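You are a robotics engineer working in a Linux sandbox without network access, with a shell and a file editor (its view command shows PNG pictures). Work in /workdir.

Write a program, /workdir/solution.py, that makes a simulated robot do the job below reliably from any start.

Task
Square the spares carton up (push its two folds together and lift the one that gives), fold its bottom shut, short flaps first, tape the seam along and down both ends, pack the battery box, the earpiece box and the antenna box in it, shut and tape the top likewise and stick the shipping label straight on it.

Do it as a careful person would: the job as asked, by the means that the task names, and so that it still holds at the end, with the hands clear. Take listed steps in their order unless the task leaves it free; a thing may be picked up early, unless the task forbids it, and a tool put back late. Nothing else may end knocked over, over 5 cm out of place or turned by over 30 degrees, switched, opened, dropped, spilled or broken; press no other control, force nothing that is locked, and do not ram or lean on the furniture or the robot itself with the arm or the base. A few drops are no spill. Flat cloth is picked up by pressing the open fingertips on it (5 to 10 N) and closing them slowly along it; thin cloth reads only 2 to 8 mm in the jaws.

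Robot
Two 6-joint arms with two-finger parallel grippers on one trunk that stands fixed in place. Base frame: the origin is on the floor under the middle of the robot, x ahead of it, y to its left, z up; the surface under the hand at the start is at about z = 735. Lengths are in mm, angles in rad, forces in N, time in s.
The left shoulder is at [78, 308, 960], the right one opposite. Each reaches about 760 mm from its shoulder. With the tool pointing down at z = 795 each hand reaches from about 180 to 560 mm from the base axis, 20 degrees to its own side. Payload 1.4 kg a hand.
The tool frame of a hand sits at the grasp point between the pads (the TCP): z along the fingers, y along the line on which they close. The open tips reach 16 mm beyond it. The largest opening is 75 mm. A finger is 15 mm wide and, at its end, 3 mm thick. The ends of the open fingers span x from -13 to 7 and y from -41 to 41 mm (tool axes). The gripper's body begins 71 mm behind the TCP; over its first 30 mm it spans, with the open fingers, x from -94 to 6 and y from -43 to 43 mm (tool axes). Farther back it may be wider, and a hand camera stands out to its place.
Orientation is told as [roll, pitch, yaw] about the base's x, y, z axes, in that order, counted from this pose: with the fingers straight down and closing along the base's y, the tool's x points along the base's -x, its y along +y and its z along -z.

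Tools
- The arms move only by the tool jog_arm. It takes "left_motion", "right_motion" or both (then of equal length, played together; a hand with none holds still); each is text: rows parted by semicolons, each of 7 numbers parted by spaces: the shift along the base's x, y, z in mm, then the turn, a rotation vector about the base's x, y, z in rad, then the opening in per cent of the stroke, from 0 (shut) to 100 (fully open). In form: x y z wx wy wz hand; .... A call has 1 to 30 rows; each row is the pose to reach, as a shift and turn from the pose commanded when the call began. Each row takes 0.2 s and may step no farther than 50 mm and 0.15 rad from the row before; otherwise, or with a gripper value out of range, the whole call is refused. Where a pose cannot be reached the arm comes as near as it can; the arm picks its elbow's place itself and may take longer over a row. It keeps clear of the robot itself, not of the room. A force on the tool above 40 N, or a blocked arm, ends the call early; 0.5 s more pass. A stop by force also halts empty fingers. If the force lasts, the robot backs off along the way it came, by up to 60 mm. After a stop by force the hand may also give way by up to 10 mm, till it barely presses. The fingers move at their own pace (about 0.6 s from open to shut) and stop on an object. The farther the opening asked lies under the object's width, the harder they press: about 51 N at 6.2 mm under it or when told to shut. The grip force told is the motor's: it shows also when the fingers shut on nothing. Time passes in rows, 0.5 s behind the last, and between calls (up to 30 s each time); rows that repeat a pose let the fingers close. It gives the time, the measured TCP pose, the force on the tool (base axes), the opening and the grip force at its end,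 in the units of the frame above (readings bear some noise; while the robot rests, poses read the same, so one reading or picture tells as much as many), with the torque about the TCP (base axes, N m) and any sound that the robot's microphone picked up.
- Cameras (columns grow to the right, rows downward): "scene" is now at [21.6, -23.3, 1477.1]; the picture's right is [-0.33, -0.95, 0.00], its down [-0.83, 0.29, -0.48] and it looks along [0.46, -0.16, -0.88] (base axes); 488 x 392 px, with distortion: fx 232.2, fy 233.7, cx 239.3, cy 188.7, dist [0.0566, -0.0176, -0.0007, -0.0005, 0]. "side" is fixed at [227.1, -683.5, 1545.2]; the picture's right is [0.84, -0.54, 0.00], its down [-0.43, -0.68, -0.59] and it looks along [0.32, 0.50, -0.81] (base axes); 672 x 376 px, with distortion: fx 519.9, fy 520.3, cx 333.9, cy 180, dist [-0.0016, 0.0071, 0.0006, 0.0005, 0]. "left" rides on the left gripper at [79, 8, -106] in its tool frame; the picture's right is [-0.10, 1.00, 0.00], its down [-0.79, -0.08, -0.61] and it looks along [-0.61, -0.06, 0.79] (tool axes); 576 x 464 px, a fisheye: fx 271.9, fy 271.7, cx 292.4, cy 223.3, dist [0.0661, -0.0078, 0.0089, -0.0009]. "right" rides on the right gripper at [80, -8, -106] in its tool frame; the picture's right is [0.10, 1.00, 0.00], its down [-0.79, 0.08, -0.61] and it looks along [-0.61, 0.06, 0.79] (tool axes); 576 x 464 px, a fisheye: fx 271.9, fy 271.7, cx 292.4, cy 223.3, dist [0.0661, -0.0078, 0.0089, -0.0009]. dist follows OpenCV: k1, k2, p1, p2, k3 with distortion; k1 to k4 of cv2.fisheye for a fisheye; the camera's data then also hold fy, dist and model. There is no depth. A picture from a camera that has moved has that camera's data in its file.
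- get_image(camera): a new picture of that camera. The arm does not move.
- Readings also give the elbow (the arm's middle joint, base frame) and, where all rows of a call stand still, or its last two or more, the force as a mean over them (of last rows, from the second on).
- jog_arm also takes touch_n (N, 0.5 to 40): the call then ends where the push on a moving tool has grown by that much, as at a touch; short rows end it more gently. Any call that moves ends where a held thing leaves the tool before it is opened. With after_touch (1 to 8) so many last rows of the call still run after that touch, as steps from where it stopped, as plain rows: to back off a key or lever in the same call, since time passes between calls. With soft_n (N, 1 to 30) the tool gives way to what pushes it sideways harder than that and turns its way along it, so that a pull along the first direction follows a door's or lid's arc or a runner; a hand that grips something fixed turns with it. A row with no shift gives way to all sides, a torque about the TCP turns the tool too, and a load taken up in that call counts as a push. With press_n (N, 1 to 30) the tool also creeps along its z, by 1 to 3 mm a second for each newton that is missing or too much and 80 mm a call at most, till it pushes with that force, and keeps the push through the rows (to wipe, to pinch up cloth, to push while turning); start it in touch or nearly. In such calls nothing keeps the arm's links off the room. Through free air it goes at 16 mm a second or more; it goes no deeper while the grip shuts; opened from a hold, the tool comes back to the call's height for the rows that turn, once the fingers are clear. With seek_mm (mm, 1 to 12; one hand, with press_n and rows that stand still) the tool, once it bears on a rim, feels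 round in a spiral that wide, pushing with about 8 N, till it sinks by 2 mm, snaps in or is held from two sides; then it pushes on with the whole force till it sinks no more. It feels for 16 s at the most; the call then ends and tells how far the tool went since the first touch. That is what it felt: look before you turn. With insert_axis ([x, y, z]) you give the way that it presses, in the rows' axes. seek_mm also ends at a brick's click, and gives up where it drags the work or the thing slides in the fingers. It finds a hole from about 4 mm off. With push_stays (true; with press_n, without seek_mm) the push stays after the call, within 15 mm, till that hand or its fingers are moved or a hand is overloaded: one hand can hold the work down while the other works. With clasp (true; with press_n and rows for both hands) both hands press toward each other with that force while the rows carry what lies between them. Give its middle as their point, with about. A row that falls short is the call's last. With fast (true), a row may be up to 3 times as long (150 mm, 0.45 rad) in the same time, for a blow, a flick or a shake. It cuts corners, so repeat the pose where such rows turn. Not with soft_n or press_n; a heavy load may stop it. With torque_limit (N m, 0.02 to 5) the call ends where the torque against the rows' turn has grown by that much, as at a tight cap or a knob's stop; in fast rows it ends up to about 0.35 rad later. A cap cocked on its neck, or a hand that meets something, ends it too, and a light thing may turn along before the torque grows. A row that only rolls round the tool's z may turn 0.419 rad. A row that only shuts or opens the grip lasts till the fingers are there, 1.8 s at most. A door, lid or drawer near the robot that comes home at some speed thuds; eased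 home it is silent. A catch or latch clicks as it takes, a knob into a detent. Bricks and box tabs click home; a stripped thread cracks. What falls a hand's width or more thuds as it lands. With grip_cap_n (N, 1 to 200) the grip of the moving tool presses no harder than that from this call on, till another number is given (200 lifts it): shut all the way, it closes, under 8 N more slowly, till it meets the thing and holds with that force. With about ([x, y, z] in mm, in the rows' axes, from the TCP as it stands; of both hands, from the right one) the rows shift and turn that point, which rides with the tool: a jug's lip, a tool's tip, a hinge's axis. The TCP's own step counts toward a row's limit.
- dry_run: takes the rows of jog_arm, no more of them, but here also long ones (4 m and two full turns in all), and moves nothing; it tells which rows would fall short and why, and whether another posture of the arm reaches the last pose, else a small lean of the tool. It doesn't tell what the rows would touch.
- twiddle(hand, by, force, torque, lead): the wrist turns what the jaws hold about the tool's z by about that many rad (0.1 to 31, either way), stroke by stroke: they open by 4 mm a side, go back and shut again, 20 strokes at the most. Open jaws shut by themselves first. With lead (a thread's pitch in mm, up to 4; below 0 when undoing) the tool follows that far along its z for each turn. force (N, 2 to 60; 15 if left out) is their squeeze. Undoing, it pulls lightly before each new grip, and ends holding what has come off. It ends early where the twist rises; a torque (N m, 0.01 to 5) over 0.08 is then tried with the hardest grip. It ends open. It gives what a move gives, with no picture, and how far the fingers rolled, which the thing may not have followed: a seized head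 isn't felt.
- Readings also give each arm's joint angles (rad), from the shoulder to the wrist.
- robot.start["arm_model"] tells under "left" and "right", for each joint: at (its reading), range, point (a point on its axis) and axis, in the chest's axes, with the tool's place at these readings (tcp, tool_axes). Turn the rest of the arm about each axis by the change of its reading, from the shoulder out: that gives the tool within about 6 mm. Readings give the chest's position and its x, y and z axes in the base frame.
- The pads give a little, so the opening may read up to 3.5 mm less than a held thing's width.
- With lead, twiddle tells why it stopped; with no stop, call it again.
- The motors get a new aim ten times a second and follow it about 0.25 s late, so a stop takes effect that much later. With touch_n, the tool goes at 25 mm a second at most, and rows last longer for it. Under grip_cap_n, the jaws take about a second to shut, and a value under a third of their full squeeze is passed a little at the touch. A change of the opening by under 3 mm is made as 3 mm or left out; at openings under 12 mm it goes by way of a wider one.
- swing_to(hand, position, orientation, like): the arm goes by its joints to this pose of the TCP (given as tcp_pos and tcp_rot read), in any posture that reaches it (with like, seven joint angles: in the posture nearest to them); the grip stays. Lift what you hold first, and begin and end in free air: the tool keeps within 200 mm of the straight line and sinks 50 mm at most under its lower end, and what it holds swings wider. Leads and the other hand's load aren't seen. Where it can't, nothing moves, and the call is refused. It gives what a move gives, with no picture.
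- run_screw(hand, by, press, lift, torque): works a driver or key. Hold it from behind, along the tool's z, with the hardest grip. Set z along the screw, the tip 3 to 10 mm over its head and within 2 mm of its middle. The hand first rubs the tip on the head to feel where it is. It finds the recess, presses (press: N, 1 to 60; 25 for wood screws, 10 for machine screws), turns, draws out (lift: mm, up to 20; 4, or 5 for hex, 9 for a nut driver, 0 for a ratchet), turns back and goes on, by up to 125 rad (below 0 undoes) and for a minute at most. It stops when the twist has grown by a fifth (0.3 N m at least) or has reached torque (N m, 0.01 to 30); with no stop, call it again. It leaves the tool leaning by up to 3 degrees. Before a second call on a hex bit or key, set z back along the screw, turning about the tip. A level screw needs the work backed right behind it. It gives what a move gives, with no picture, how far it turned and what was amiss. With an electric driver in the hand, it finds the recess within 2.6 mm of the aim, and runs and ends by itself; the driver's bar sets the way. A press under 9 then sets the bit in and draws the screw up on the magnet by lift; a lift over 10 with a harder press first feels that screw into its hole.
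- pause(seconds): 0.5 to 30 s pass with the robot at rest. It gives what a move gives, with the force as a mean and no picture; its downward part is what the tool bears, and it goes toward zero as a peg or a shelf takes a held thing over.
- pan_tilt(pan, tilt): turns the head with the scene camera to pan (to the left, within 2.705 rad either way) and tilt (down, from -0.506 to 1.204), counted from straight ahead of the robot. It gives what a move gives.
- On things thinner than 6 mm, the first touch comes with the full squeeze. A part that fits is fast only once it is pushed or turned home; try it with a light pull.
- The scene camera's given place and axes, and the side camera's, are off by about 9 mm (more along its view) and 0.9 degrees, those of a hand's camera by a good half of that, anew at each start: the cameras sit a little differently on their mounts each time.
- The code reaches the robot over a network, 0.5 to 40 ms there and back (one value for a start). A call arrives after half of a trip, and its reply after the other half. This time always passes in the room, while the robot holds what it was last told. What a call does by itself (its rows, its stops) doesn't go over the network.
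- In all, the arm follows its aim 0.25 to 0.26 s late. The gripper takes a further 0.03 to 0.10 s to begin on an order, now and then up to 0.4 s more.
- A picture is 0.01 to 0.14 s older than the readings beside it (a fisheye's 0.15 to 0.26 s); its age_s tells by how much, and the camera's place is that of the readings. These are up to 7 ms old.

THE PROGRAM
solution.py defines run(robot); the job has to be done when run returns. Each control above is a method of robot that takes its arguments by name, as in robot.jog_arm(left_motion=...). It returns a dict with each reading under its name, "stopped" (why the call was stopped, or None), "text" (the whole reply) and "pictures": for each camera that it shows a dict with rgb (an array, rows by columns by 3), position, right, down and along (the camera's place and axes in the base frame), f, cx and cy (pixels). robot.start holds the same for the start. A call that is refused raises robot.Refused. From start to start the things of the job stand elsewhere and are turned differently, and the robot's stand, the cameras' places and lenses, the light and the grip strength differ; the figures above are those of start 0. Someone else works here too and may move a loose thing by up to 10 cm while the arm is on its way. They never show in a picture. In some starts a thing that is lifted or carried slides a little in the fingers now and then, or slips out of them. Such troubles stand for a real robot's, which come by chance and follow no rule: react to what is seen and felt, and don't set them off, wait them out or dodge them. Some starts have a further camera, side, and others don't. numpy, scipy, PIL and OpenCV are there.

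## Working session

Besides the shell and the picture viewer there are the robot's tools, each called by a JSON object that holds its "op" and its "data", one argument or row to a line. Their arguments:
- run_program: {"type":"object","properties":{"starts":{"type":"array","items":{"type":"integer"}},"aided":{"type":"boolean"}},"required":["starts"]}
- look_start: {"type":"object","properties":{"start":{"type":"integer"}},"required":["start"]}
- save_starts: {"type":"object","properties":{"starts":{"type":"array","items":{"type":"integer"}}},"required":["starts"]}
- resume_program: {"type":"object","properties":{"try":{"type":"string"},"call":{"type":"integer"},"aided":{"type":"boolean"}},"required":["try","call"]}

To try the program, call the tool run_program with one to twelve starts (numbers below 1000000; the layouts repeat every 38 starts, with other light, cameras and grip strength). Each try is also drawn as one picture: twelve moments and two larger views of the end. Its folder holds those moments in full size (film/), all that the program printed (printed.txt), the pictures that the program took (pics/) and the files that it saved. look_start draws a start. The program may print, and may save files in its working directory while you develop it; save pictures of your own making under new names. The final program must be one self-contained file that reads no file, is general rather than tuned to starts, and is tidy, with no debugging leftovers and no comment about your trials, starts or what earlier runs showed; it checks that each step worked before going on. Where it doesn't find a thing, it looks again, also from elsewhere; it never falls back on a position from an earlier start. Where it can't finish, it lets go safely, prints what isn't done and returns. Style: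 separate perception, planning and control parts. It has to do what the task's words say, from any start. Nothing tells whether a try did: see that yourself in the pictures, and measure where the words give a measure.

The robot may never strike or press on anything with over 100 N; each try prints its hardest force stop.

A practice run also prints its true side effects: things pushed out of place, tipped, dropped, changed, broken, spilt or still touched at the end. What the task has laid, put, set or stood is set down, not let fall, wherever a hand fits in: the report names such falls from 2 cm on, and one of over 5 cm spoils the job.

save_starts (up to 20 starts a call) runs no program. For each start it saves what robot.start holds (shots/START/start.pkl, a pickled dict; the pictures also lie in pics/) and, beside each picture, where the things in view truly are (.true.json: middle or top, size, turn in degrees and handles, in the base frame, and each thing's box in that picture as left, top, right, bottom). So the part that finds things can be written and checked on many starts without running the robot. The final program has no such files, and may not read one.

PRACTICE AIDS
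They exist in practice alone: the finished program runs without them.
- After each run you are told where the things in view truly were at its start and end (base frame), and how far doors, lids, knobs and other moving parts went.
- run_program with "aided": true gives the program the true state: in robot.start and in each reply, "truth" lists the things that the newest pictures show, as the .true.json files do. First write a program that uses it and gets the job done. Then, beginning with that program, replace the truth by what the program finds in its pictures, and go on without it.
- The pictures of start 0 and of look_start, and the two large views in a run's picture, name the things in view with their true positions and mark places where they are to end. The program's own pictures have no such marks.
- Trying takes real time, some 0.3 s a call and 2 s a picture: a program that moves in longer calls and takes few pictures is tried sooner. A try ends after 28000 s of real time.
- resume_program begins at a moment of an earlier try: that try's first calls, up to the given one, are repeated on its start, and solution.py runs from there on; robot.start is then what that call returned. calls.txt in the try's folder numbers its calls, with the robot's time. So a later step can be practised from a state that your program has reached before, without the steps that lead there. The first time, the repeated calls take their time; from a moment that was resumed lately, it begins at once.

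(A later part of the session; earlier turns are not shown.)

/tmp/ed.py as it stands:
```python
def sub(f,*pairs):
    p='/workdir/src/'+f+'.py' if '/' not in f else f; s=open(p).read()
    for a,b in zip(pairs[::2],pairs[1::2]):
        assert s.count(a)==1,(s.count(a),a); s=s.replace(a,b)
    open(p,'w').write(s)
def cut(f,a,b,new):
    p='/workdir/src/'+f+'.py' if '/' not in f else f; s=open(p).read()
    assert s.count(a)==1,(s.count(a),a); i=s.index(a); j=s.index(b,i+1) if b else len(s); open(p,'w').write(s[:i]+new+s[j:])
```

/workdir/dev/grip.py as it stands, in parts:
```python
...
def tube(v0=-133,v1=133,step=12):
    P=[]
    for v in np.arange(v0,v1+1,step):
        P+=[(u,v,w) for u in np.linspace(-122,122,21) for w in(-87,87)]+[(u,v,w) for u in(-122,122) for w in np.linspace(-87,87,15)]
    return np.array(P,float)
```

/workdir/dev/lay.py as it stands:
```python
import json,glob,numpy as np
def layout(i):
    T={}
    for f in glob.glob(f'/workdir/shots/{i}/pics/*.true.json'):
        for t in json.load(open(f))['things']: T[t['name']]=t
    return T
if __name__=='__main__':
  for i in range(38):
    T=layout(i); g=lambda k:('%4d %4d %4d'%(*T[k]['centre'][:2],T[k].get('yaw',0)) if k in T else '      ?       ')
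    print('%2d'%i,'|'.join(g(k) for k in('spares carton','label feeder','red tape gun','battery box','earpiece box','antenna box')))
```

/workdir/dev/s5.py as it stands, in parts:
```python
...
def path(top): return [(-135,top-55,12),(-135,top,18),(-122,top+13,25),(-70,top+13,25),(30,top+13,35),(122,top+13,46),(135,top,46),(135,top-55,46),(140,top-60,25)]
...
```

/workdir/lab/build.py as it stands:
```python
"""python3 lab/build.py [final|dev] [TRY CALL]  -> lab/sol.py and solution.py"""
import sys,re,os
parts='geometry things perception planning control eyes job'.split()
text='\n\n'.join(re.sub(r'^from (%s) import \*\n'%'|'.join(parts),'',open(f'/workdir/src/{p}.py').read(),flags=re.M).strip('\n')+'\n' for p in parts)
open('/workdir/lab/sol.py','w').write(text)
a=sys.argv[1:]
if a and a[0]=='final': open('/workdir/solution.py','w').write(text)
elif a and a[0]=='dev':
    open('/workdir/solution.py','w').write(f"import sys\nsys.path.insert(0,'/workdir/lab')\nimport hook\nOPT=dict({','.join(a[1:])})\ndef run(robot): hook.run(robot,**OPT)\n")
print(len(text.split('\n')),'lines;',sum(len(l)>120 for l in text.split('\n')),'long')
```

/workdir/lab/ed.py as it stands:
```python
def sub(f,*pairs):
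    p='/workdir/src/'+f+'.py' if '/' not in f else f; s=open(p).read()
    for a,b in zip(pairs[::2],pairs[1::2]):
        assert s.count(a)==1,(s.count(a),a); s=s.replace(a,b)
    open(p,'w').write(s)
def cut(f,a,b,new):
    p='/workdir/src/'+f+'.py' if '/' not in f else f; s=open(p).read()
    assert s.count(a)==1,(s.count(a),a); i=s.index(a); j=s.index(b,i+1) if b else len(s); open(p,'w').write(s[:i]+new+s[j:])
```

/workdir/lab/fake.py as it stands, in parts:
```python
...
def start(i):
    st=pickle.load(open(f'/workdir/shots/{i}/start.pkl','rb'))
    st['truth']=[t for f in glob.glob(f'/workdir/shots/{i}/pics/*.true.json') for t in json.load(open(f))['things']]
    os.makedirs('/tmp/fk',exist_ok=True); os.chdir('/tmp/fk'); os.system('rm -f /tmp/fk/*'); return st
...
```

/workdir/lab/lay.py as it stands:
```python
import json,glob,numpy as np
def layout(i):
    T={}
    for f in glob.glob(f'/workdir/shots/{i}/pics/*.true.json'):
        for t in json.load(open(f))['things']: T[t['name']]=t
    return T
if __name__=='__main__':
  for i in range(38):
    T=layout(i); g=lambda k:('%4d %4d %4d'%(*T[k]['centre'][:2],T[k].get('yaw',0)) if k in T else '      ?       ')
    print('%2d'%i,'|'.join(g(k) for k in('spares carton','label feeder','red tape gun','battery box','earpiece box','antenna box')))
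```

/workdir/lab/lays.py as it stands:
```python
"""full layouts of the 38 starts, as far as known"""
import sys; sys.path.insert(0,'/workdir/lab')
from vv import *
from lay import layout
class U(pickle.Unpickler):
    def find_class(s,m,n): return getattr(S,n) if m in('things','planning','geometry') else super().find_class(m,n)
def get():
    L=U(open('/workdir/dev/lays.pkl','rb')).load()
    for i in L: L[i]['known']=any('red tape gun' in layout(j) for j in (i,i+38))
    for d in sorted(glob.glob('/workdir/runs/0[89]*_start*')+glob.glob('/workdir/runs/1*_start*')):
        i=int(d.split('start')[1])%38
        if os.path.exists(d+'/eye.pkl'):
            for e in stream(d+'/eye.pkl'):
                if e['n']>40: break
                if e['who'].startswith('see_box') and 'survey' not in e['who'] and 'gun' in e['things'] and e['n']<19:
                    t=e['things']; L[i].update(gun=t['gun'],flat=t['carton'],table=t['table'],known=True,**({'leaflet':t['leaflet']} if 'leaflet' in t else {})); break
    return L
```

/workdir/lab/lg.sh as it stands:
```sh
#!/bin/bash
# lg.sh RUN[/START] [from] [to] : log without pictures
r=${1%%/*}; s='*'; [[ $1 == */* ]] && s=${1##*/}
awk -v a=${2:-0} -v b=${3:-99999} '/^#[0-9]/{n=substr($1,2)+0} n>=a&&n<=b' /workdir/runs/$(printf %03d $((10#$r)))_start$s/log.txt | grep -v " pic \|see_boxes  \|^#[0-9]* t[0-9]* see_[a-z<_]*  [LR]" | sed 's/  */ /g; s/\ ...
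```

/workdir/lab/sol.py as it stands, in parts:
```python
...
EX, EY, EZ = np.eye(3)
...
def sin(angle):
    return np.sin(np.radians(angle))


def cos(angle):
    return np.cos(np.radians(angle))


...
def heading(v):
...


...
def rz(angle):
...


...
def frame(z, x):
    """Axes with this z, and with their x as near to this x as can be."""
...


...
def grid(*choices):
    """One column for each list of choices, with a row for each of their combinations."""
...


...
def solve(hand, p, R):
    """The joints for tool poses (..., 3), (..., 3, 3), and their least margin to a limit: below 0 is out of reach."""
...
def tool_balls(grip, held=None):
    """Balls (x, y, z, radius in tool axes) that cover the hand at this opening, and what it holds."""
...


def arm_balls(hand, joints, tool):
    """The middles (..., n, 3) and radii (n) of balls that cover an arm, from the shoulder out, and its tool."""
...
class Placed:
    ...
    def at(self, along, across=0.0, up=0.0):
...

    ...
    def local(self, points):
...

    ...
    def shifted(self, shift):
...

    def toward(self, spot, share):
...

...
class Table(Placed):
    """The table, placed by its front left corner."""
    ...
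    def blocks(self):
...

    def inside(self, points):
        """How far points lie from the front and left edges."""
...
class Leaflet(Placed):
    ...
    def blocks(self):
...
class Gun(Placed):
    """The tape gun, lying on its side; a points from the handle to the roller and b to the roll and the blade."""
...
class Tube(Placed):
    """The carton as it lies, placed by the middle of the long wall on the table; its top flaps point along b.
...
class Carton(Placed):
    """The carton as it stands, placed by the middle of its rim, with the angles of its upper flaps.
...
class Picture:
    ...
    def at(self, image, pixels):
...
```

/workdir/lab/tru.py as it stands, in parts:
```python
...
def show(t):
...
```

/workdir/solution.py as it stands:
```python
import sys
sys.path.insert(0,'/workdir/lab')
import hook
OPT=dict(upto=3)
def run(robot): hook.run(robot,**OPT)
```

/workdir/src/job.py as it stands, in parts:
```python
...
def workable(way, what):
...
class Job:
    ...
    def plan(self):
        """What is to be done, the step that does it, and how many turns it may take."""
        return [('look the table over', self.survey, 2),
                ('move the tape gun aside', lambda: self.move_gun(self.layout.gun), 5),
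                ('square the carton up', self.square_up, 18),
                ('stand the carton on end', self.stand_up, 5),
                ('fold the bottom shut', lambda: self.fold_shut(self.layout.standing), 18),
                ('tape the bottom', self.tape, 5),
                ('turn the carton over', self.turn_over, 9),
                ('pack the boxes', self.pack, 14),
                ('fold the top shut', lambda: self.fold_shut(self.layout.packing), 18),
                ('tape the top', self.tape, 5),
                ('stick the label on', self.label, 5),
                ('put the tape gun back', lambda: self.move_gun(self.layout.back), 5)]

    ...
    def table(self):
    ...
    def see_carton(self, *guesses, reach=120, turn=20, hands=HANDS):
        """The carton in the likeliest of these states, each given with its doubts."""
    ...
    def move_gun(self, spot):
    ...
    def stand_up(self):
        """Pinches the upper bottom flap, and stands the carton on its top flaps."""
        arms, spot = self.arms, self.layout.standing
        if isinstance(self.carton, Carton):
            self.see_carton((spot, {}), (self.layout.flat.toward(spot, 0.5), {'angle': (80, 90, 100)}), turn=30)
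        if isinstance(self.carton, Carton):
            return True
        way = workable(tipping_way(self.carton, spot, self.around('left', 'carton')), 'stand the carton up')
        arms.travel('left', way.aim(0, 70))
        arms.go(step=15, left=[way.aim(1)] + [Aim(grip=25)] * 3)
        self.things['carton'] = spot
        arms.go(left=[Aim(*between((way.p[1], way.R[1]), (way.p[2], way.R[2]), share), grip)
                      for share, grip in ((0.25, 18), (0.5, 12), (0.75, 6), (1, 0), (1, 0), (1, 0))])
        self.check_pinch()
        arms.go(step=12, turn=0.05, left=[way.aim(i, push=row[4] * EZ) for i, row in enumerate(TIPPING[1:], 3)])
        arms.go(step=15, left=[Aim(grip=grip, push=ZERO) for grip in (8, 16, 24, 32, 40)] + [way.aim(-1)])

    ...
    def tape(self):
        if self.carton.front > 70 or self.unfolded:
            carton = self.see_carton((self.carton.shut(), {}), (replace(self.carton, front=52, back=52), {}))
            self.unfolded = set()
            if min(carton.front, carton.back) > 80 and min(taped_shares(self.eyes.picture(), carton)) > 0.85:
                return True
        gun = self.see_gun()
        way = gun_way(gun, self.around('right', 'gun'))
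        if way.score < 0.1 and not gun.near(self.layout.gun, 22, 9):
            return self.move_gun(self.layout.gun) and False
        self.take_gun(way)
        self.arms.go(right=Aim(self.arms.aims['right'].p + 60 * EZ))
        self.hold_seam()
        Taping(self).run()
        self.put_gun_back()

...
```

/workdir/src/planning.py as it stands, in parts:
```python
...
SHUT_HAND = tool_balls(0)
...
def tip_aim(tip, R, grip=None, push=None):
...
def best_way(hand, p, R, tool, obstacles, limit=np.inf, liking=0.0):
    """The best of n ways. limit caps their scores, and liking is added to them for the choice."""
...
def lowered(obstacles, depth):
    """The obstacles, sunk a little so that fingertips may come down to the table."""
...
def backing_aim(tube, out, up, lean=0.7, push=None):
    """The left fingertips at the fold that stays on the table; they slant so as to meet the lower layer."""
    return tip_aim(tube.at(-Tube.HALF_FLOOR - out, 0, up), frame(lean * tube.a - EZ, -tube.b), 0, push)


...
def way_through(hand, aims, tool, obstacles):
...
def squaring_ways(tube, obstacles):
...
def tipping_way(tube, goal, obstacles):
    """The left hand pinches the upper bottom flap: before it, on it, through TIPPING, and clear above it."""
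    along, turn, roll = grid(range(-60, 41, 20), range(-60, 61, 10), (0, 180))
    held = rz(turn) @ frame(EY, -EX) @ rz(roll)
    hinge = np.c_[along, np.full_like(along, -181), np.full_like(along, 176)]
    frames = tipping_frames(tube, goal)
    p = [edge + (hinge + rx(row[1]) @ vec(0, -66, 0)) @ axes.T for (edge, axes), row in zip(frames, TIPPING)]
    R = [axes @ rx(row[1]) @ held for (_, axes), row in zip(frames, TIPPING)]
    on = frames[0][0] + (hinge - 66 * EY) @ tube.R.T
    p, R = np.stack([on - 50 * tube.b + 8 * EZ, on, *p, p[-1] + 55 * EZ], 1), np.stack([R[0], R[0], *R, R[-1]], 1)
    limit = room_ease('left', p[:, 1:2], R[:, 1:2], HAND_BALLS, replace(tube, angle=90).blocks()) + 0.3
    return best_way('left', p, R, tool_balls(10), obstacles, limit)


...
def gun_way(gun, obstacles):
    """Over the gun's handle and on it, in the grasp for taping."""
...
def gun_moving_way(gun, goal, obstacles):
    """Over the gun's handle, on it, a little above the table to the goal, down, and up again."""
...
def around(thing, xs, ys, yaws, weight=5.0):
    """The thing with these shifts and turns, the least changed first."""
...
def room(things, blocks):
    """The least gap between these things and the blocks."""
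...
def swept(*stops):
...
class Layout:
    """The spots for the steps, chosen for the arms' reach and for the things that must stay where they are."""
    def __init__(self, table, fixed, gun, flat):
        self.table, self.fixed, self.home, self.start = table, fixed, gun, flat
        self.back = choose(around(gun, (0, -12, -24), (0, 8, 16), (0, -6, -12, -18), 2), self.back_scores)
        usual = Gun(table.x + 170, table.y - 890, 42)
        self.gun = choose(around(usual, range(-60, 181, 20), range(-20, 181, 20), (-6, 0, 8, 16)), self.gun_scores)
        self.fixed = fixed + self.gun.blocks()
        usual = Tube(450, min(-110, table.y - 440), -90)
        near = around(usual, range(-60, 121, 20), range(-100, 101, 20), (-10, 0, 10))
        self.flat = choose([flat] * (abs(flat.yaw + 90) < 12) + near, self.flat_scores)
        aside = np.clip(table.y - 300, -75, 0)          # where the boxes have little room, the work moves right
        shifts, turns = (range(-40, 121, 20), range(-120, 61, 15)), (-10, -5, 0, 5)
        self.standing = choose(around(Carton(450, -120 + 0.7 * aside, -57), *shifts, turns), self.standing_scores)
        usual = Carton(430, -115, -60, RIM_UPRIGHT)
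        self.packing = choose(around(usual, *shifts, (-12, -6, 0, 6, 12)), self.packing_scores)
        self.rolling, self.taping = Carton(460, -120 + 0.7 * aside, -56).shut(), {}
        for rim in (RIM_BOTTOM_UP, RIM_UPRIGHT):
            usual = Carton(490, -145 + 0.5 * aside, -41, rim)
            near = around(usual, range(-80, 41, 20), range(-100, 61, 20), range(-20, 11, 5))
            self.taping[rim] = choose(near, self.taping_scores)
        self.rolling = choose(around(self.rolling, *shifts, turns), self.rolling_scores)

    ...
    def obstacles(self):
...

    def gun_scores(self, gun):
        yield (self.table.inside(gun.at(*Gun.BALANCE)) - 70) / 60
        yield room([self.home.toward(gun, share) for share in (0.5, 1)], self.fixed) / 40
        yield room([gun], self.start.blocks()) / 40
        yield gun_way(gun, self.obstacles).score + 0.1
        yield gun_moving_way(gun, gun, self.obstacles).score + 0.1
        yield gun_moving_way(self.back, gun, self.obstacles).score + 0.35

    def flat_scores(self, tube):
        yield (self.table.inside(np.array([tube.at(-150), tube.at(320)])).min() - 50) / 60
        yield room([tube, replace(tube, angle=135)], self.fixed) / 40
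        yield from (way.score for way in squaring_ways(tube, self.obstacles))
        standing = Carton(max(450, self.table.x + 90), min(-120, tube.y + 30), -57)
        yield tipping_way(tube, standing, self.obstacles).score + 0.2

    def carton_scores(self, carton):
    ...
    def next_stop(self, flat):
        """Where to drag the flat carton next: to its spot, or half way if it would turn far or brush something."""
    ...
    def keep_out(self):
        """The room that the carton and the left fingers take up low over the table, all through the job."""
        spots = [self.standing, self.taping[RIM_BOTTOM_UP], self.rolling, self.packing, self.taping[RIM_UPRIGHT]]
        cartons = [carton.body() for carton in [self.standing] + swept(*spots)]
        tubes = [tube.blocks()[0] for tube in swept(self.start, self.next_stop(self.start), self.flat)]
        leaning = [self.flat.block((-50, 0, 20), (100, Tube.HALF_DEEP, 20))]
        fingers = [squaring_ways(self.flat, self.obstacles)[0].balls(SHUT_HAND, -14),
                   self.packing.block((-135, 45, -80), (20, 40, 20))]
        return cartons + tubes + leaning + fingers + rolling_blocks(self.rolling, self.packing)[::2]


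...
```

```bash
cd /workdir; export OMP_NUM_THREADS=1 PYTHONPATH=$PYTHONPATH:lab; python3 - <<'E'
from ed import *
cut('planning',"        usual = Gun(table.x + 170","        aside = np.clip",'''        shifts = range(-60, 181, 20), range(-20, 221, 20)
        near = around(Gun(table.x + 170, table.y - 890, 42), *shifts, (-9, -5, 0, 8))
        self.ready = choose(near, self.ready_scores)
        self.aside = choose([self.ready] + around(replace(near[0], yaw=15), *shifts, (-15, 0, 15)), self.aside_scores)
        self.fixed = fixed + self.aside.blocks()
        usual = Tube(450, min(-110, table.y - 440), -90)
        near = around(usual, range(-60, 121, 20), range(-100, 101, 20), (-10, 0, 10))
        self.flat = choose([flat] * (abs(flat.yaw + 90) < 12) + near, self.flat_scores)
        self.stop = self.next_stop(flat)
        self.fixed += self.ready.blocks()
''')
cut('planning',"    def gun_scores","    def flat_scores",'''    def gun_scores(self, gun):
        yield (self.table.inside(gun.at(*Gun.BALANCE)) - 70) / 60
        yield room([self.home.toward(gun, share) for share in (0.5, 1)], self.fixed) / 40
        yield gun_moving_way(gun, gun, self.obstacles).score + 0.1
        yield gun_moving_way(self.back, gun, self.obstacles).score + 0.35

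    def ready_scores(self, gun):
        yield gun_way(gun, self.obstacles).score + 0.05
        yield from self.gun_scores(gun)

    def aside_scores(self, gun):
        yield room([gun], self.start.blocks()) / 40
        yield from self.gun_scores(gun)

''')
sub('planning',"swept(self.start, self.next_stop(self.start), self.flat)","swept(self.start, self.stop, self.flat)",
"along, turn, roll = grid(range(-60, 41, 20), range(-60, 61, 10), (0, 180))","along, turn, roll = grid(range(-90, 41, 20), range(-80, 61, 10), (0, 180))",
"""    p, R = np.stack([on - 50 * tube.b + 8 * EZ, on, *p, p[-1] + 55 * EZ], 1), np.stack([R[0], R[0], *R, R[-1]], 1)
""","""    clear = np.minimum(42 / cos(turn), (along + 140) / np.maximum(-sin(turn), 0.1))[:, None] + 10
    p = np.stack([on - clear * (tube.R @ held)[..., 2] + 8 * EZ, on, *p, p[-1] - clear * R[-1][..., 2] + 10 * EZ], 1)
    R = np.stack([R[0], R[0], *R, R[-1]], 1)
""","return best_way('left', p, R, tool_balls(10), obstacles, limit)","return best_way('left', p, R, tool_balls(10), obstacles, np.minimum(limit, 0.7), -np.abs(along + 20) / 300)")
sub('job',"lambda: self.move_gun(self.layout.gun), 5)","lambda: self.move_gun(self.layout.aside), 6)",
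"""        if way.score < 0.1 and not gun.near(self.layout.gun, 22, 9):
            return self.move_gun(self.layout.gun) and False""","""        if way.score < 0.15 and not self.move_gun(self.layout.ready):
            return False""",
"""        way = workable(tipping_way(self.carton, spot, self.around('left', 'carton')), 'stand the carton up')
""","""        tube, obstacles = self.carton, self.around('left', 'carton')
        spot = choose(around(spot, (-20, 0, 20), range(-60, 31, 30), (-15, 0, 10)), lambda carton: (
            room([carton], arms.obstacles('carton', 'table')) / 20, tipping_way(tube, carton, obstacles).score + 0.3))
        way = workable(tipping_way(tube, spot, obstacles), 'stand the carton up')
""","self.see_carton((spot, {}), (self.layout.flat.toward(spot, 0.5)","self.see_carton((self.carton, {}), (self.layout.flat.toward(spot, 0.5)")
E
python3 lab/build.py; cat > lab/laytest.py <<'E'
import sys,time; sys.path.insert(0,'/workdir/lab')
from lays import *
L=get(); ch=S.choose; got=[]
def choose(c,f):
    b=ch(c,f); v=list(f(b)); got.append('%s%d:%.2f'%(f.__name__[:4],np.argmin(v),min(v)) if min(v)<0.35 else ''); return b
S.choose=choose
for i in [int(a) for a in sys.argv[1:]] or range(38):
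  l=L[i]; t=time.time(); got.clear(); Y=S.Layout(l['table'],l['leaflet'].blocks()+l['feeder'].blocks(),l['gun'],l['flat'])
  print(i,'%.0fs'%(time.time()-t),'%d %d'%(l['table'].x,l['table'].y),'2spots' if Y.aside!=Y.ready else '',*filter(None,got),flush=True)
E
cat > /tmp/b.py <<'E'
import sys,time; sys.path.insert(0,'/workdir/lab')
from lays import *
T=Table(200,300,0)
for yaw in (-100,-90,-80):
  for x in (380,400,420,450):
    ws=[(tipping_way(Tube(x,y,yaw,90),Carton(450,y+60,-57),T.blocks()),Tube(x,y,yaw)) for y in (-240,-180,-120)]
    print(yaw,x,' '.join('%5.2f (%d %d)'%(w.score,t.local(w.p[1])[0],heading(w.R[1][:,2]@t.R)-90) for w,t in ws))
E
python3 /tmp/b.py; (python3 lab/laytest.py $(seq 0 18) > /tmp/l1 & python3 lab/laytest.py $(seq 19 37) > /tmp/l2; wait); cat /tmp/l1 /tmp/l2 | paste -sd';'
```

```text
2297 lines; 20 long
-100 380  0.50 (-89 -61)  0.23 (-30 -61)  0.15 (-30 -41)
-100 400  0.50 (-29 -61)  0.50 (-30 -61)  0.31 (-30 -41)
-100 420  0.69 (-49 -51)  0.67 (-30 -51)  0.60 (-30 -41)
-100 450  0.70 (-49 -51)  0.70 (-30 -51)  0.70 (-30 -41)
-90 380  0.08 (-90 -61)  0.06 (-30 -61)  0.12 (-30 -51)
-90 400  0.34 (-70 -71)  0.13 (-9 -61)  0.14 (-30 -51)
-90 420  0.40 (-30 -61)  0.39 (-30 -51)  0.34 (-30 -51)
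-90 450  0.70 (-50 -51)  0.70 (-30 -51)  0.70 (-30 -41)
-80 380 -0.14 (-49 -41) -0.01 (-10 -41) -0.11 (30 -41)
-80 400 -0.04 (-90 -71) -0.01 (-10 -41)  0.07 (-30 -61)
-80 420  0.07 (-90 -80) -0.00 (-49 -71)  0.15 (-10 -61)
-80 450  0.47 (-30 -61)  0.51 (-30 -51)  0.48 (-30 -51)
0 2s 301 219 ;1 3s 303 269 ;2 3s 300 218 2spots;3 6s 403 219 ;4 19s 250 370 ;5 2s 250 270 ;6 2s 300 220 ;7 2s 300 270 ;8 2s 250 220 ;9 2s 250 320 ;10 2s 300 270 ;11 2s 300 220 ;12 2s 250 220 ;13 2s 300 220 2spots;14 2s 250 320 ;15 2s 250 370 ;16 2s 250 320 ;17 2s 250 270 ;18 2s 353 168 2spots;19 2s 200 270 ;20 11s 300 270 ;21 2s 250 220 2spots;22 2s 250 220 ;23 16s 200 320  flat3:0.34;24 2s 250 220 ;25 2s 250 220 ;26 2s 300 220 ;27 14s 203 218  flat3:0.21 stan4:0.30;28 2s 250 320 ;29 2s 300 320 ;30 2s 250 270 ;31 4s 400 270 ;32 2s 300 320 ;33 2s 300 170 ;34 2s 300 220 ;35 2s 250 320 ;36 2s 250 270 ;37 2s 200 320 
```

```bash
cd /workdir; export OMP_NUM_THREADS=1; cat > /tmp/b.py <<'E'
import sys,time; sys.path.insert(0,'/workdir/lab')
from lays import *
l=get()[27]; Y=Layout(l['table'],l['leaflet'].blocks()+l['feeder'].blocks(),l['gun'],l['flat'])
print([(k,show(l[k])) for k in('feeder','leaflet','gun','flat')],show(Y.aside),show(Y.flat))
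for yaw in (-100,-90):
 for x in (410,430,450):
  print(yaw,x,*[(np.array(list(Y.flat_scores(Tube(x,y,yaw)))[1:])*10).round().astype(int) for y in (-260,-240,-220,-200)])
t=Tube(450,-240,-90); w=squaring_ways(t,Y.obstacles)[0]; m,r=arm_balls('left',solve('left',w.p,w.R)[0],SHUT_HAND); print((lowered(l['feeder'].blocks(),20)[0].gap(m)-r)[:,7:].round())
E
python3 /tmp/b.py
```

```text
[('feeder', '550 50 0.0'), ('leaflet', '692 -278 -0.1'), ('gun', '421 -611 11.3'), ('flat', '401 -192 -90.1 <2.0')] 373 -652 37.0 410 -242 -80.0 <2.0
-100 410 [ 0  1 -2  9] [ 4 -3  3  8] [ 8 -9  7  8] [  4 -11   8   8]
-100 430 [ 2 -3 -5  9] [ 5 -1 -2  9] [ 8 -9  4  9] [  4 -11   8   9]
-100 450 [ 1 -7 -8  9] [ 5 -5 -3  9] [ 8 -3  3  9] [ 4 -1  8  9]
-90 410 [ 2  6 -5  7] [ 7  3 -1  5] [4 0 5 5] [0 0 8 4]
-90 430 [2 1 1 7] [ 7 -5  6  7] [ 4 -7  8  7] [ 0 -7  8  7]
-90 450 [ 3 -1 -1  9] [ 7 -8  4  9] [  4 -11   8   9] [  0 -11   8   9]
[[224. 188. 141. 101.  54.  63. 160. 144.  94.  79.  60.  49.  97.  87.  75.  69.]
 [174. 131.  84.  44.   0.  17. 134. 106.  94.  76.  50.  20.  97.  83.  61.  38.]
 [135.  84.  30.   4. -23.   3. 127.  91. 111.  90.  59.  25. 113.  94.  67.  36.]]
```

```bash
cd /workdir; export OMP_NUM_THREADS=1; cat > /tmp/b.py <<'E'
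import sys,time; sys.path.insert(0,'/workdir/lab')
from lays import *
l=get()[27]; obs=lowered(l['feeder'].blocks()+l['table'].blocks(),20)
for swing,side in ((0,-1),(12,-1),(0,1),(-12,1),(12,1)):
 print(swing,side)
 for x in (410,430,450,480):
  o=[]
  for y in (-260,-240,-220,-200,-140):
    t=Tube(x,y,-90)
    A=[tip_aim(t.at(-120-out,0,up),rz(swing)@frame(lean*t.a-EZ,side*t.b)) for out,up,lean in((25,60,.7),(25,2,.7),(3,3,1.5))]
    o.append(way_through('left',A,SHUT_HAND,obs).score)
  print('  ',x,np.round(np.array(o)*100))
E
python3 /tmp/b.py
```

```text
0 -1
   410 [60. 25. -1. -1. -1.]
   430 [ 14. -46. -65. -65. -65.]
   450 [ -13.  -77. -113. -113. -113.]
   480 [ -15.  -77. -114. -114. -114.]
12 -1
   410 [72. 72. 72. 72. 72.]
   430 [38. 16. -0. -0. -0.]
   450 [-27. -63. -65. -65. -65.]
   480 [ -51. -108. -114. -114. -114.]
0 1
   410 [ -48.  -56.  -65.  -74. -108.]
   430 [ -56.  -64.  -73.  -82. -116.]
   450 [ -63.  -71.  -80.  -90. -123.]
   480 [ -73.  -82.  -91. -100. -132.]
-12 1
   410 [-114. -123. -133. -144. -180.]
   430 [-122. -131. -141. -151. -188.]
   450 [-129. -139. -148. -159. -194.]
   480 [-140. -149. -159. -169. -203.]
12 1
   410 [ 19.  12.  -2. -10. -40.]
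   430 [ 11.  -1.  -9. -18. -47.]
   450 [ -1.  -9. -17. -25. -55.]
   480 [-11. -19. -27. -35. -64.]
```

```bash
cd /workdir; export OMP_NUM_THREADS=1 PYTHONPATH=$PYTHONPATH:lab; python3 - <<'E'
from ed import *
sub('planning',"frame(lean * tube.a - EZ, -tube.b), 0, push)","rz(10) @ frame(lean * tube.a - EZ, -tube.b), 0, push)",
"yield tipping_way(tube, standing, self.obstacles).score + 0.2","yield tipping_way(tube.shifted((-10, 10)), standing, self.obstacles).score + 0.15",
"range(-60, 121, 20), range(-100, 101, 20), (-10, 0, 10))","range(-45, 121, 15), range(-100, 101, 20), (-10, -5, 0, 10))")
E
python3 lab/build.py dev; python3 lab/laytest.py 4 20 23 27 19 37 | paste -sd';'
```

```text
2297 lines; 20 long
4 2s 250 370 ;20 3s 300 270 ;23 2s 200 320 ;27 2s 203 218 ;19 2s 200 270 ;37 2s 200 320 
```

{"op": "run_program", "data": {
  "starts": [14,18,27,1],
  "aided": true
}}

```text
start 14: the program ran to its end; ended at 445 s after 204 calls; force stops 0; side effects: none; picture: runs/083_start14/film.png
truly, at the start (base frame, mm): spares carton middle [450.0, -95.0, 737.0], turned -90.0 degrees; battery box middle [361.0, 78.0, 749.0], turned -26.0 degrees; spares carton inside top [405.0, -95.0, 823.0], turned -90.0 degrees; earpiece box middle [301.0, 179.0, 751.0], turned 46.0 degrees; antenna box middle [401.0, 253.0, 748.0], turned -83.0 degrees; shipping label middle [600.0, 150.0, 810.0], turned -90.0 degrees; spares carton front bottom flap middle [356.0, -95.0, 737.0], turned to 0.0 degrees (shut 90.0, open 0.0); spares carton left bottom flap middle [360.0, -60.0, 744.0], turned to 0.0 degrees (shut 90.0, open 0.0); spares carton back bottom flap middle [356.0, -265.0, 747.0], turned to 0.0 degrees (shut 90.0, open 0.0); spares carton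 left wall middle [450.0, -60.0, 744.0], turned to 2.0 degrees (shut 90.0, open 0.0); spares carton right bottom flap middle [360.0, -300.0, 740.0], turned to -0.0 degrees (shut 90.0, open 0.0); spares carton back wall middle [450.0, -265.0, 747.0], turned to 178.0 degrees (shut 90.0, open 0.0); spares carton right wall middle [450.0, -300.0, 740.0], turned to 2.0 degrees (shut 90.0, open 0.0); label feeder middle [626.0, 150.0, 772.0], turned -90.0 degrees; spares carton left top flap middle [540.0, -60.0, 744.0], turned to 0.0 degrees (shut 90.0, open 0.0); spares carton front top flap middle [544.0, -95.0, 737.0], turned to 0.0 degrees (shut 90.0, open 0.0)
truly, at the end (base frame, mm): spares carton middle [189.0, -369.0, 858.0], turned -3.0 degrees; battery box middle [369.0, 112.0, 749.0], turned -28.0 degrees; spares carton inside top [273.0, -418.0, 866.0], turned -3.0 degrees; earpiece box middle [292.0, 203.0, 751.0], turned 46.0 degrees; antenna box middle [401.0, 253.0, 748.0], turned -83.0 degrees; shipping label middle [600.0, 150.0, 810.0], turned -90.0 degrees; spares carton left bottom flap middle [259.0, -463.0, 980.0], turned to -1.2 degrees (shut 90.0, open 0.0); spares carton front bottom flap middle [183.0, -462.0, 858.0], turned to -1.1 degrees (shut 90.0, open 0.0); spares carton left wall middle [264.0, -373.0, 979.0], turned to 84.4 degrees (shut 90.0, open 0.0); spares carton back bottom flap middle [358.0, -472.0, 858.0], turned to -1.4 degrees (shut 90.0, open 0.0); spares carton right bottom flap middle [283.0, -455.0, 763.0], turned to 36.6 degrees (shut 90.0, open 0.0); spares carton back wall middle [362.0, -378.0, 858.0], turned to 95.6 degrees (shut 90.0, open 0.0); spares carton left top flap middle [269.0, -283.0, 980.0], turned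 to -0.6 degrees (shut 90.0, open 0.0); spares carton front top flap middle [195.0, -275.0, 858.0], turned to 1.3 degrees (shut 90.0, open 0.0); red tape gun middle [418.0, -566.0, 764.0], turned 44.0 degrees; spares carton right wall middle [288.0, -374.0, 737.0], turned to 84.4 degrees (shut 90.0, open 0.0)
truly, parts that move: spares carton front bottom flap turns from 90 (shut) to 0 (open) degrees: 0 at the start, -1.1 to 0 on the way, -1.1 at the end; spares carton left bottom flap turns from 90 (shut) to 0 (open) degrees: 0 at the start, -1.2 to 0 on the way, -1.2 at the end; spares carton back bottom flap turns from 90 (shut) to 0 (open) degrees: 0 at the start, -9.5 to 2.5 on the way, -1.4 at the end; spares carton left wall turns from 90 (shut) to 0 (open) degrees: 2 at the start, 2 to 131 on the way, 84.4 at the end; spares carton right bottom flap turns from 90 (shut) to 0 (open) degrees: -0 at the start, -0 to 69.1 on the way, 36.6 at the end; spares carton back wall turns from 90 (shut) to 0 (open) degrees: 178 at the start, 49 to 178 on the way, 95.6 at the end; spares carton right wall turns from 90 (shut) to 0 (open) degrees: 2 at the start, 2 to 131 on the way, 84.4 at the end; spares carton left top flap turns from 90 (shut) to 0 (open) degrees: 0 at the start, -0.6 to 0 on the way, -0.6 at the end
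#171 Trouble: the left arm has no room to tow the carton.
#187 Trouble: the left arm has no room to tow the carton.
#203 Trouble: the left arm has no room to tow the carton.

start 18: the program ran to its end; ended at 386 s after 270 calls; force stops 0; side effects: none; picture: runs/083_start18/film.png
truly, at the start (base frame, mm): spares carton middle [515.0, -261.0, 737.0], turned -92.0 degrees; battery box middle [454.0, -61.0, 749.0], turned -18.0 degrees; spares carton inside top [471.0, -259.0, 823.0], turned -92.0 degrees; earpiece box middle [604.0, -65.0, 751.0], turned -56.0 degrees; antenna box middle [442.0, 84.0, 748.0], turned 110.0 degrees; shipping label middle [718.0, 52.0, 810.0], turned -73.0 degrees; spares carton left bottom flap middle [426.0, -223.0, 744.0], turned to 0.0 degrees (shut 90.0, open 0.0); spares carton front bottom flap middle [421.0, -258.0, 737.0], turned to 0.0 degrees (shut 90.0, open 0.0); spares carton left wall middle [516.0, -226.0, 744.0], turned to 2.0 degrees (shut 90.0, open 0.0); spares carton back bottom flap middle [417.0, -428.0, 747.0], turned to 0.0 degrees (shut 90.0, open 0.0); spares carton right bottom flap middle [419.0, -463.0, 740.0], turned to -0.0 degrees (shut 90.0, open 0.0); spares carton back wall middle [510.0, -430.0, 747.0], turned to 178.0 degrees (shut 90.0, open 0.0); spares carton left top flap middle [606.0, -228.0, 744.0], turned to 0.0 degrees (shut 90.0, open 0.0); spares carton front top flap middle [609.0, -263.0, 737.0], turned to 0.0 degrees (shut 90.0, open 0.0); spares carton right wall middle [509.0, -466.0, 740.0], turned to 2.0 degrees (shut 90.0, open 0.0); spares carton back top flap middle [604.0, -433.0, 747.0], turned to 0.0 degrees (shut 90.0, open 0.0)
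truly, at the end (base frame, mm): spares carton middle [469.0, -262.0, 737.0], turned -94.0 degrees; battery box middle [546.0, 8.0, 749.0], turned -50.0 degrees; spares carton inside top [425.0, -260.0, 824.0], turned -94.0 degrees; earpiece box middle [586.0, 105.0, 751.0], turned -55.0 degrees; antenna box middle [471.0, 126.0, 748.0], turned 110.0 degrees; shipping label middle [718.0, 52.0, 810.0], turned -73.0 degrees; spares carton right bottom flap middle [366.0, -461.0, 740.0], turned to 0.0 degrees (shut 90.0, open 0.0); spares carton back bottom flap middle [364.0, -426.0, 747.0], turned to 0.0 degrees (shut 90.0, open 0.0); spares carton right wall middle [456.0, -467.0, 740.0], turned to 2.0 degrees (shut 90.0, open 0.0); spares carton back wall middle [458.0, -432.0, 747.0], turned to 178.0 degrees (shut 90.0, open 0.0); red tape gun middle [497.0, -685.0, 764.0], turned 15.0 degrees; spares carton right top flap middle [545.0, -473.0, 740.0], turned to 0.0 degrees (shut 90.0, open 0.0); spares carton back top flap middle [552.0, -438.0, 747.0], turned to 0.0 degrees (shut 90.0, open 0.0); spares carton front bottom flap middle [375.0, -256.0, 737.0], turned to -0.0 degrees (shut 90.0, open 0.0); spares carton left bottom flap middle [382.0, -222.0, 744.0], turned to 0.0 degrees (shut 90.0, open 0.0); spares carton left wall middle [471.0, -227.0, 744.0], turned to 2.0 degrees (shut 90.0, open 0.0)
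truly, parts that move: spares carton left bottom flap turns from 90 (shut) to 0 (open) degrees: 0 at the start, 0 to 0 on the way, 0 at the end; spares carton front bottom flap turns from 90 (shut) to 0 (open) degrees: 0 at the start, 0 to 0 on the way, -0 at the end; spares carton left wall turns from 90 (shut) to 0 (open) degrees: 2 at the start, 2 to 2 on the way, 2 at the end; spares carton back bottom flap turns from 90 (shut) to 0 (open) degrees: 0 at the start, 0 to 0 on the way, 0 at the end; spares carton right bottom flap turns from 90 (shut) to 0 (open) degrees: -0 at the start, -0 to -0 on the way, 0 at the end; spares carton back wall turns from 90 (shut) to 0 (open) degrees: 178 at the start, 178 to 178 on the way, 178 at the end; spares carton left top flap turns from 90 (shut) to 0 (open) degrees: 0 at the start, 0 to 0 on the way, 0 at the end; spares carton front top flap turns from 90 (shut) to 0 (open) degrees: 0 at the start, 0 to 0 on the way, 0 at the end
#29 Trouble: the gun is not where it was.
#267 Not done: square the carton up; stand the carton on end; fold the bottom shut; tape the bo

start 27: the program ran to its end; ended at 165 s after 96 calls; force stops 0; side effects: none; picture: runs/083_start27/film.png
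truly, at the start (base frame, mm): spares carton middle [400.0, -195.0, 737.0], turned -90.0 degrees; battery box middle [413.0, -3.0, 749.0], turned -147.0 degrees; spares carton inside top [355.0, -195.0, 823.0], turned -90.0 degrees; earpiece box middle [492.0, 173.0, 751.0], turned 6.0 degrees; antenna box middle [275.0, 130.0, 748.0], turned -44.0 degrees; shipping label middle [550.0, 50.0, 810.0], turned -90.0 degrees; spares carton left bottom flap middle [310.0, -160.0, 744.0], turned to 0.0 degrees (shut 90.0, open 0.0); spares carton front bottom flap middle [306.0, -195.0, 737.0], turned to 0.0 degrees (shut 90.0, open 0.0); spares carton left wall middle [400.0, -160.0, 744.0], turned to 2.0 degrees (shut 90.0, open 0.0); spares carton back bottom flap middle [306.0, -365.0, 747.0], turned to 0.0 degrees (shut 90.0, open 0.0); spares carton left top flap middle [490.0, -160.0, 744.0], turned to 0.0 degrees (shut 90.0, open 0.0); spares carton front top flap middle [494.0, -195.0, 737.0], turned to 0.0 degrees (shut 90.0, open 0.0); spares carton back wall middle [400.0, -365.0, 747.0], turned to 178.0 degrees (shut 90.0, open 0.0); spares carton right bottom flap middle [310.0, -400.0, 740.0], turned to -0.0 degrees (shut 90.0, open 0.0); spares carton right wall middle [400.0, -400.0, 740.0], turned to 2.0 degrees (shut 90.0, open 0.0); spares carton back top flap middle [494.0, -365.0, 747.0], turned to 0.0 degrees (shut 90.0, open 0.0)
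truly, at the end (base frame, mm): spares carton middle [394.0, -200.0, 737.0], turned -83.0 degrees; battery box middle [281.0, -6.0, 749.0], turned -147.0 degrees; spares carton inside top [350.0, -205.0, 823.0], turned -83.0 degrees; earpiece box middle [489.0, 174.0, 751.0], turned 5.0 degrees; antenna box middle [275.0, 130.0, 748.0], turned -44.0 degrees; shipping label middle [550.0, 50.0, 810.0], turned -90.0 degrees; spares carton right bottom flap middle [320.0, -339.0, 823.0], turned to 0.0 degrees (shut 90.0, open 0.0); red tape gun middle [376.0, -648.0, 764.0], turned 36.0 degrees; spares carton right wall middle [409.0, -328.0, 823.0], turned to 84.9 degrees (shut 90.0, open 0.0); spares carton back bottom flap middle [302.0, -226.0, 910.0], turned to 0.0 degrees (shut 90.0, open 0.0); spares carton right top flap middle [499.0, -317.0, 823.0], turned to -0.0 degrees (shut 90.0, open 0.0); spares carton back wall middle [396.0, -214.0, 910.0], turned to 95.1 degrees (shut 90.0, open 0.0); spares carton back top flap middle [489.0, -203.0, 910.0], turned to 0.0 degrees (shut 90.0, open 0.0); spares carton front bottom flap middle [301.0, -211.0, 737.0], turned to 0.0 degrees (shut 90.0, open 0.0)
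truly, parts that move: spares carton left bottom flap turns from 90 (shut) to 0 (open) degrees: 0 at the start, 0 to 0 on the way, -0 at the end; spares carton front bottom flap turns from 90 (shut) to 0 (open) degrees: 0 at the start, 0 to 0 on the way, 0 at the end; spares carton left wall turns from 90 (shut) to 0 (open) degrees: 2 at the start, 2 to 130.8 on the way, 84.9 at the end; spares carton back bottom flap turns from 90 (shut) to 0 (open) degrees: 0 at the start, 0 to 0 on the way, 0 at the end; spares carton left top flap turns from 90 (shut) to 0 (open) degrees: 0 at the start, 0 to 0 on the way, -0 at the end; spares carton front top flap turns from 90 (shut) to 0 (open) degrees: 0 at the start, 0 to 0 on the way, 0 at the end; spares carton back wall turns from 90 (shut) to 0 (open) degrees: 178 at the start, 49.2 to 178 on the way, 95.1 at the end; spares carton right bottom flap turns from 90 (shut) to 0 (open) degrees: -0 at the start, -0 to -0 on the way, 0 at the end
#95 Trouble: the left arm has no room to stand the carton up.
#95 Trouble: the left arm has no room to stand the carton up.
#95 Trouble: the left arm has no room to stand the carton up.

start 1: the program ran to its end; ended at 828 s after 401 calls; force stops 0; side effects: none; picture: runs/083_start1/film.png
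truly, at the start (base frame, mm): battery box middle [393.0, 47.0, 749.0], turned 164.0 degrees; spares carton inside top [483.0, -117.0, 823.0], turned -118.0 degrees; earpiece box middle [531.0, 100.0, 751.0], turned 120.0 degrees; antenna box middle [410.0, 171.0, 748.0], turned 145.0 degrees; shipping label middle [673.0, 112.0, 810.0], turned -71.0 degrees; spares carton back bottom flap middle [360.0, -244.0, 747.0], turned to 0.0 degrees (shut 90.0, open 0.0); spares carton front bottom flap middle [440.0, -94.0, 737.0], turned to 0.0 degrees (shut 90.0, open 0.0); spares carton left bottom flap middle [460.0, -65.0, 744.0], turned to 0.0 degrees (shut 90.0, open 0.0); spares carton right bottom flap middle [347.0, -277.0, 740.0], turned to -0.0 degrees (shut 90.0, open 0.0); spares carton back wall middle [443.0, -288.0, 747.0], turned to 178.0 degrees (shut 90.0, open 0.0); spares carton left wall middle [539.0, -107.0, 744.0], turned to 2.0 degrees (shut 90.0, open 0.0); spares carton right wall middle [426.0, -319.0, 740.0], turned to 2.0 degrees (shut 90.0, open 0.0); spares carton back top flap middle [525.0, -332.0, 747.0], turned to 0.0 degrees (shut 90.0, open 0.0); spares carton front top flap middle [605.0, -183.0, 737.0], turned to 0.0 degrees (shut 90.0, open 0.0); spares carton left top flap middle [619.0, -150.0, 744.0], turned to 0.0 degrees (shut 90.0, open 0.0); spares carton right top flap middle [505.0, -362.0, 740.0], turned to -0.0 degrees (shut 90.0, open 0.0)
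truly, at the end (base frame, mm): spares carton middle [407.0, -239.0, 871.0], turned -41.0 degrees; battery box middle [343.0, 95.0, 749.0], turned 164.0 degrees; spares carton inside top [464.0, -173.0, 916.0], turned -41.0 degrees; earpiece box middle [532.0, 128.0, 751.0], turned 118.0 degrees; antenna box middle [410.0, 171.0, 748.0], turned 145.0 degrees; shipping label middle [673.0, 112.0, 810.0], turned -71.0 degrees; red tape gun middle [493.0, -641.0, 765.0], turned 27.0 degrees; spares carton front bottom flap middle [435.0, -206.0, 922.0], turned to 90.2 degrees (shut 90.0, open 0.0); spares carton front top flap middle [408.0, -238.0, 778.0], turned to 1.8 degrees (shut 90.0, open 0.0); spares carton right bottom flap middle [523.0, -224.0, 918.0], turned to 90.0 degrees (shut 90.0, open 0.0); spares carton right wall middle [556.0, -252.0, 871.0], turned to 90.3 degrees (shut 90.0, open 0.0); spares carton left bottom flap middle [404.0, -121.0, 918.0], turned to 90.0 degrees (shut 90.0, open 0.0)
truly, parts that move: spares carton back bottom flap turns from 90 (shut) to 0 (open) degrees: 0 at the start, -11 to 90.3 on the way, 90.3 at the end; spares carton front bottom flap turns from 90 (shut) to 0 (open) degrees: 0 at the start, 0 to 90.3 on the way, 90.2 at the end; spares carton left bottom flap turns from 90 (shut) to 0 (open) degrees: 0 at the start, 0 to 147.9 on the way, 90 at the end; spares carton right bottom flap turns from 90 (shut) to 0 (open) degrees: -0 at the start, -0 to 147.3 on the way, 90 at the end; spares carton back wall turns from 90 (shut) to 0 (open) degrees: 178 at the start, 47.5 to 178 on the way, 89.7 at the end; spares carton left wall turns from 90 (shut) to 0 (open) degrees: 2 at the start, 2 to 132.5 on the way, 90.3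 at the end; spares carton right wall turns from 90 (shut) to 0 (open) degrees: 2 at the start, 2 to 132.5 on the way, 90.3 at the end; spares carton back top flap turns from 90 (shut) to 0 (open) degrees: 0 at the start, -2.3 to 4 on the way, 1.2 at the end
#399 Not done: tape the bottom; turn the carton over; pack the boxes; fold the top shut; tape t
```

```bash
cd /workdir; W=135 lab/lg.sh 83/14 112 172 | grep -v "SEE.*box" | head -60; echo; lab/lg.sh 83/18 0 270 | grep "SEE carton\|SEE gun\|!!" | head -24;  lab/lg.sh 83/27 50 270 | grep "SEE carton\|!!" | head -4
```

```text
#112 t199 stand_up L[445 -91 1031] F[3 -3 4] w3.5 | tilt 72 w [82.8]
#113 t201 stand_up L[505 -49 991] F[0 -1 1] w3.5 | 453 -127 -56.0 B sk-7.1 LRFB -0 -0 0 2
#114 t205 stand_up L[473 -2 1043] F[4 -3 2] w29.9 | 453 -127 -56.0 B sk-7.2 LRFB -0 -0 0 2
== 3 stand the carton on end @114 t205 cpu17 real231
 SEE carton 457 -127 -55.9 B sk-7.9 LRFB 0 2 -1 3 | true 447 -118 -56.0 B sk-7.2 LRFB -0 -0 0 ?
== 4 fold the bottom shut @116 t209 cpu19 real236
 SEE carton 458 -127 -56.1 B sk-8.0 LRFB 1 2 -1 3 | true 447 -118 -56.0 B sk-7.2 LRFB -0 -0 0 ?
#118 t214 fold_short_flap R[535 -238 1027] F[2 1 2] | 453 -127 -56.0 B sk-7.2 LRFB -0 -0 0 2
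#119 t220 fold_short_flap R[517 -180 947] F[-4 -5 7] | 454 -118 -57.0 B sk-3.1 LRFB -0 69 0 -2
#120 t223 fold_short_flap R[523 -194 896] F[5 2 11] | 422 -80 -55.0 B sk-2.6 LRFB -0 43 0 -1
#121 t231 fold_short_flap pause 
#122 t235 fold_short_flap R[534 -236 1024] F[-1 0 -2] | 411 -72 -54.0 B sk-3.4 LRFB 0 30 0 -1
== 4 fold the bottom shut @122 t235 cpu20 real262
 SEE carton 438 -249 -62.2 B sk-4.9 LRFB -0 36 -0 -0 | true 434 -249 -63.0 B sk-4.0 LRFB 0 34 -1 -1
#125 t245 fold_short_flap R[504 -369 1030] F[4 1 3] 
#126 t251 fold_short_flap R[471 -293 931] F[-6 -1 2] | 412 -180 -61.0 B sk-4.8 LRFB 0 41 -1 -2
#127 t254 fold_short_flap R[486 -322 888] F[-1 1 6] | 415 -186 -61.0 B sk-5.0 LRFB ? 41 -1 -2
#128 t263 fold_short_flap pause 
#129 t266 fold_short_flap R[503 -365 1025] F[3 0 2] | 402 -182 -55.0 B sk-5.0 LRFB -0 29 -1 -2
== 4 fold the bottom shut @129 t266 cpu22 real289
 SEE carton 408 -191 -52.5 B sk-5.6 LRFB 0 30 -1 -1 | true 404 -190 -53.0 B sk-5.0 LRFB -0 28 -1 -1
#132 t276 fold_short_flap R[491 -300 1029] F[2 1 2] 
#133 t283 fold_short_flap R[451 -230 936] F[2 0 4] | 380 -136 -51.0 B sk-4.9 LRFB -0 42 -1 -2
#134 t286 fold_short_flap R[467 -255 887] F[-4 0 6] | 376 -134 -50.0 B sk-4.9 LRFB -0 43 -1 -2
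#135 t295 fold_short_flap pause 
#136 t298 fold_short_flap R[492 -296 1025] F[-3 0 -1] | 364 -132 -44.0 B sk-4.9 LRFB -0 30 -1 -2
== 4 fold the bottom shut @136 t298 cpu25 real318
 SEE carton 375 -145 -40.6 B sk-4.9 LRFB -2 32 -1 -0 | true 364 -140 -41.0 B sk-4.9 LRFB ? 28 -1 ?
#139 t308 fold_short_flap R[480 -235 1030] F[-1 -1 0] | 369 -144 -41.0 B sk-4.9 LRFB -0 28 -1 -2
#140 t314 fold_short_flap R[424 -174 934] F[-2 -1 6] | 332 -98 -39.0 B sk-4.8 LRFB -0 42 -1 -2
#141 t317 fold_short_flap R[445 -196 888] F[-1 0 9] | 332 -99 -40.0 B sk-5.0 LRFB -0 42 -1 -2
#142 t326 fold_short_flap pause 
#143 t329 fold_short_flap R[478 -230 1025] F[4 3 1] | 324 -98 -34.0 B sk-4.4 LRFB -0 30 -1 -1
== 4 fold the bottom shut @143 t329 cpu27 real344
 SEE carton 398 -259 -36.1 B sk-5.4 LRFB -1 32 -1 -1 | true 392 -258 -36.0 B sk-4.4 LRFB -0 29 -1 -1
#146 t340 fold_short_flap R[507 -337 1028] F[1 1 1] 
#147 t346 fold_short_flap R[451 -283 936] F[1 -1 5] | 351 -212 -35.0 B sk-4.9 LRFB -0 40 -1 -2
#148 t349 fold_short_flap R[472 -304 887] F[-2 1 7] | 350 -212 -35.0 B sk-4.8 LRFB ? 43 -1 -2
#149 t358 fold_short_flap pause 
#150 t361 fold_short_flap R[504 -336 1024] F[4 1 0] | 338 -214 -30.0 B sk-4.8 LRFB -0 30 -1 -1
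== 4 fold the bottom shut @150 t361 cpu29 real374
 SEE carton 344 -216 -29.7 B sk-5.1 LRFB -1 33 -1 -1 | true 339 -216 -30.0 B sk-4.8 LRFB -0 30 -1 -1
#153 t372 fold_short_flap R[462 -280 1026] F[-3 0 -2] 
#154 t379 fold_short_flap R[407 -238 943] F[-2 -2 4] | 307 -182 -25.0 B sk0.2 LRFB -0 40 -1 -1
#155 t382 fold_short_flap R[479 -263 922] F[2 -3 12] | 370 -206 -25.0 B sk-1.4 LRFB -0 ? -1 -1
#156 t390 fold_short_flap pause 
#157 t394 fold_short_flap R[463 -281 1028] F[-4 1 -1] {'the right forearm leant on something, up to 18 N': ''} | 318 -196 -38.0 B sk-2.
== 4 fold the bottom shut @157 t394 cpu32 real406
!! FALLBACK carton
 SEE carton 276 -374 -3.0 B sk0.0 LRFB -1 85 -1 -1 | true 276 -374 -3.0 B sk-5.6 LRFB ? ? -1 -1
!! Trouble: the left arm has no room to tow the carton.
== 4 fold the bottom shut @171 t410 cpu35 real425

 SEE gun 641 -627 24.1 | true 635 -631 24.0
 SEE carton 516 -259 -91.2 <2.0 | true 515 -261 -92.0 <2.0
 SEE gun 641 -627 24.1 | true 635 -631 24.0
 SEE gun 634 -614 3.6 | true 626 -616 2.0
!! Trouble: the gun is not where it was.
 SEE gun 634 -614 3.5 | true 626 -616 2.0
 SEE gun 504 -682 16.0 | true 497 -685 15.0
 SEE carton 516 -259 -91.1 <1.8 | true 515 -261 -92.0 <2.0
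 SEE carton 516 -259 -91.2 <1.8 | true None
 SEE carton 516 -259 -91.1 <1.7 | true 515 -261 -92.0 <2.0
 SEE carton 516 -259 -91.2 <1.7 | true 515 -261 -92.0 <2.0
 SEE carton 516 -259 -91.2 <1.7 | true 515 -261 -92.0 <2.0
 SEE carton 514 -248 -92.0 <1.9 | true 512 -250 -92.0 <2.0
 SEE carton 497 -255 -93.1 <1.8 | true 497 -257 -94.0 <2.0
 SEE carton 490 -258 -93.2 <1.5 | true 488 -260 -93.0 <2.0
 SEE carton 486 -259 -93.9 <1.4 | true 484 -260 -94.0 <2.0
 SEE carton 485 -259 -94.6 <1.4 | true 482 -261 -95.0 <2.0
 SEE carton 482 -261 -94.7 <0.9 | true 479 -262 -95.0 <2.0
 SEE carton 482 -261 -95.1 <1.0 | true 478 -262 -95.0 <2.0
 SEE carton 478 -260 -94.8 <1.6 | true 476 -262 -95.0 <2.0
 SEE carton 477 -261 -94.3 <1.1 | true 474 -262 -94.0 <2.0
 SEE carton 477 -261 -94.6 <1.1 | true 474 -262 -95.0 <2.0
 SEE carton 479 -261 -95.6 <1.0 | true 475 -262 -96.0 <2.0
 SEE carton 475 -261 -94.7 <1.1 | true 473 -262 -95.0 <2.0
 SEE carton 400 -194 -90.1 <1.1 | true None
 SEE carton 404 -214 -86.6 <0.6 | true None
 SEE carton 393 -200 -83.3 <86.6 | true 394 -200 -83.0 <84.9
!! Trouble: the left arm has no room to stand the carton up.
```

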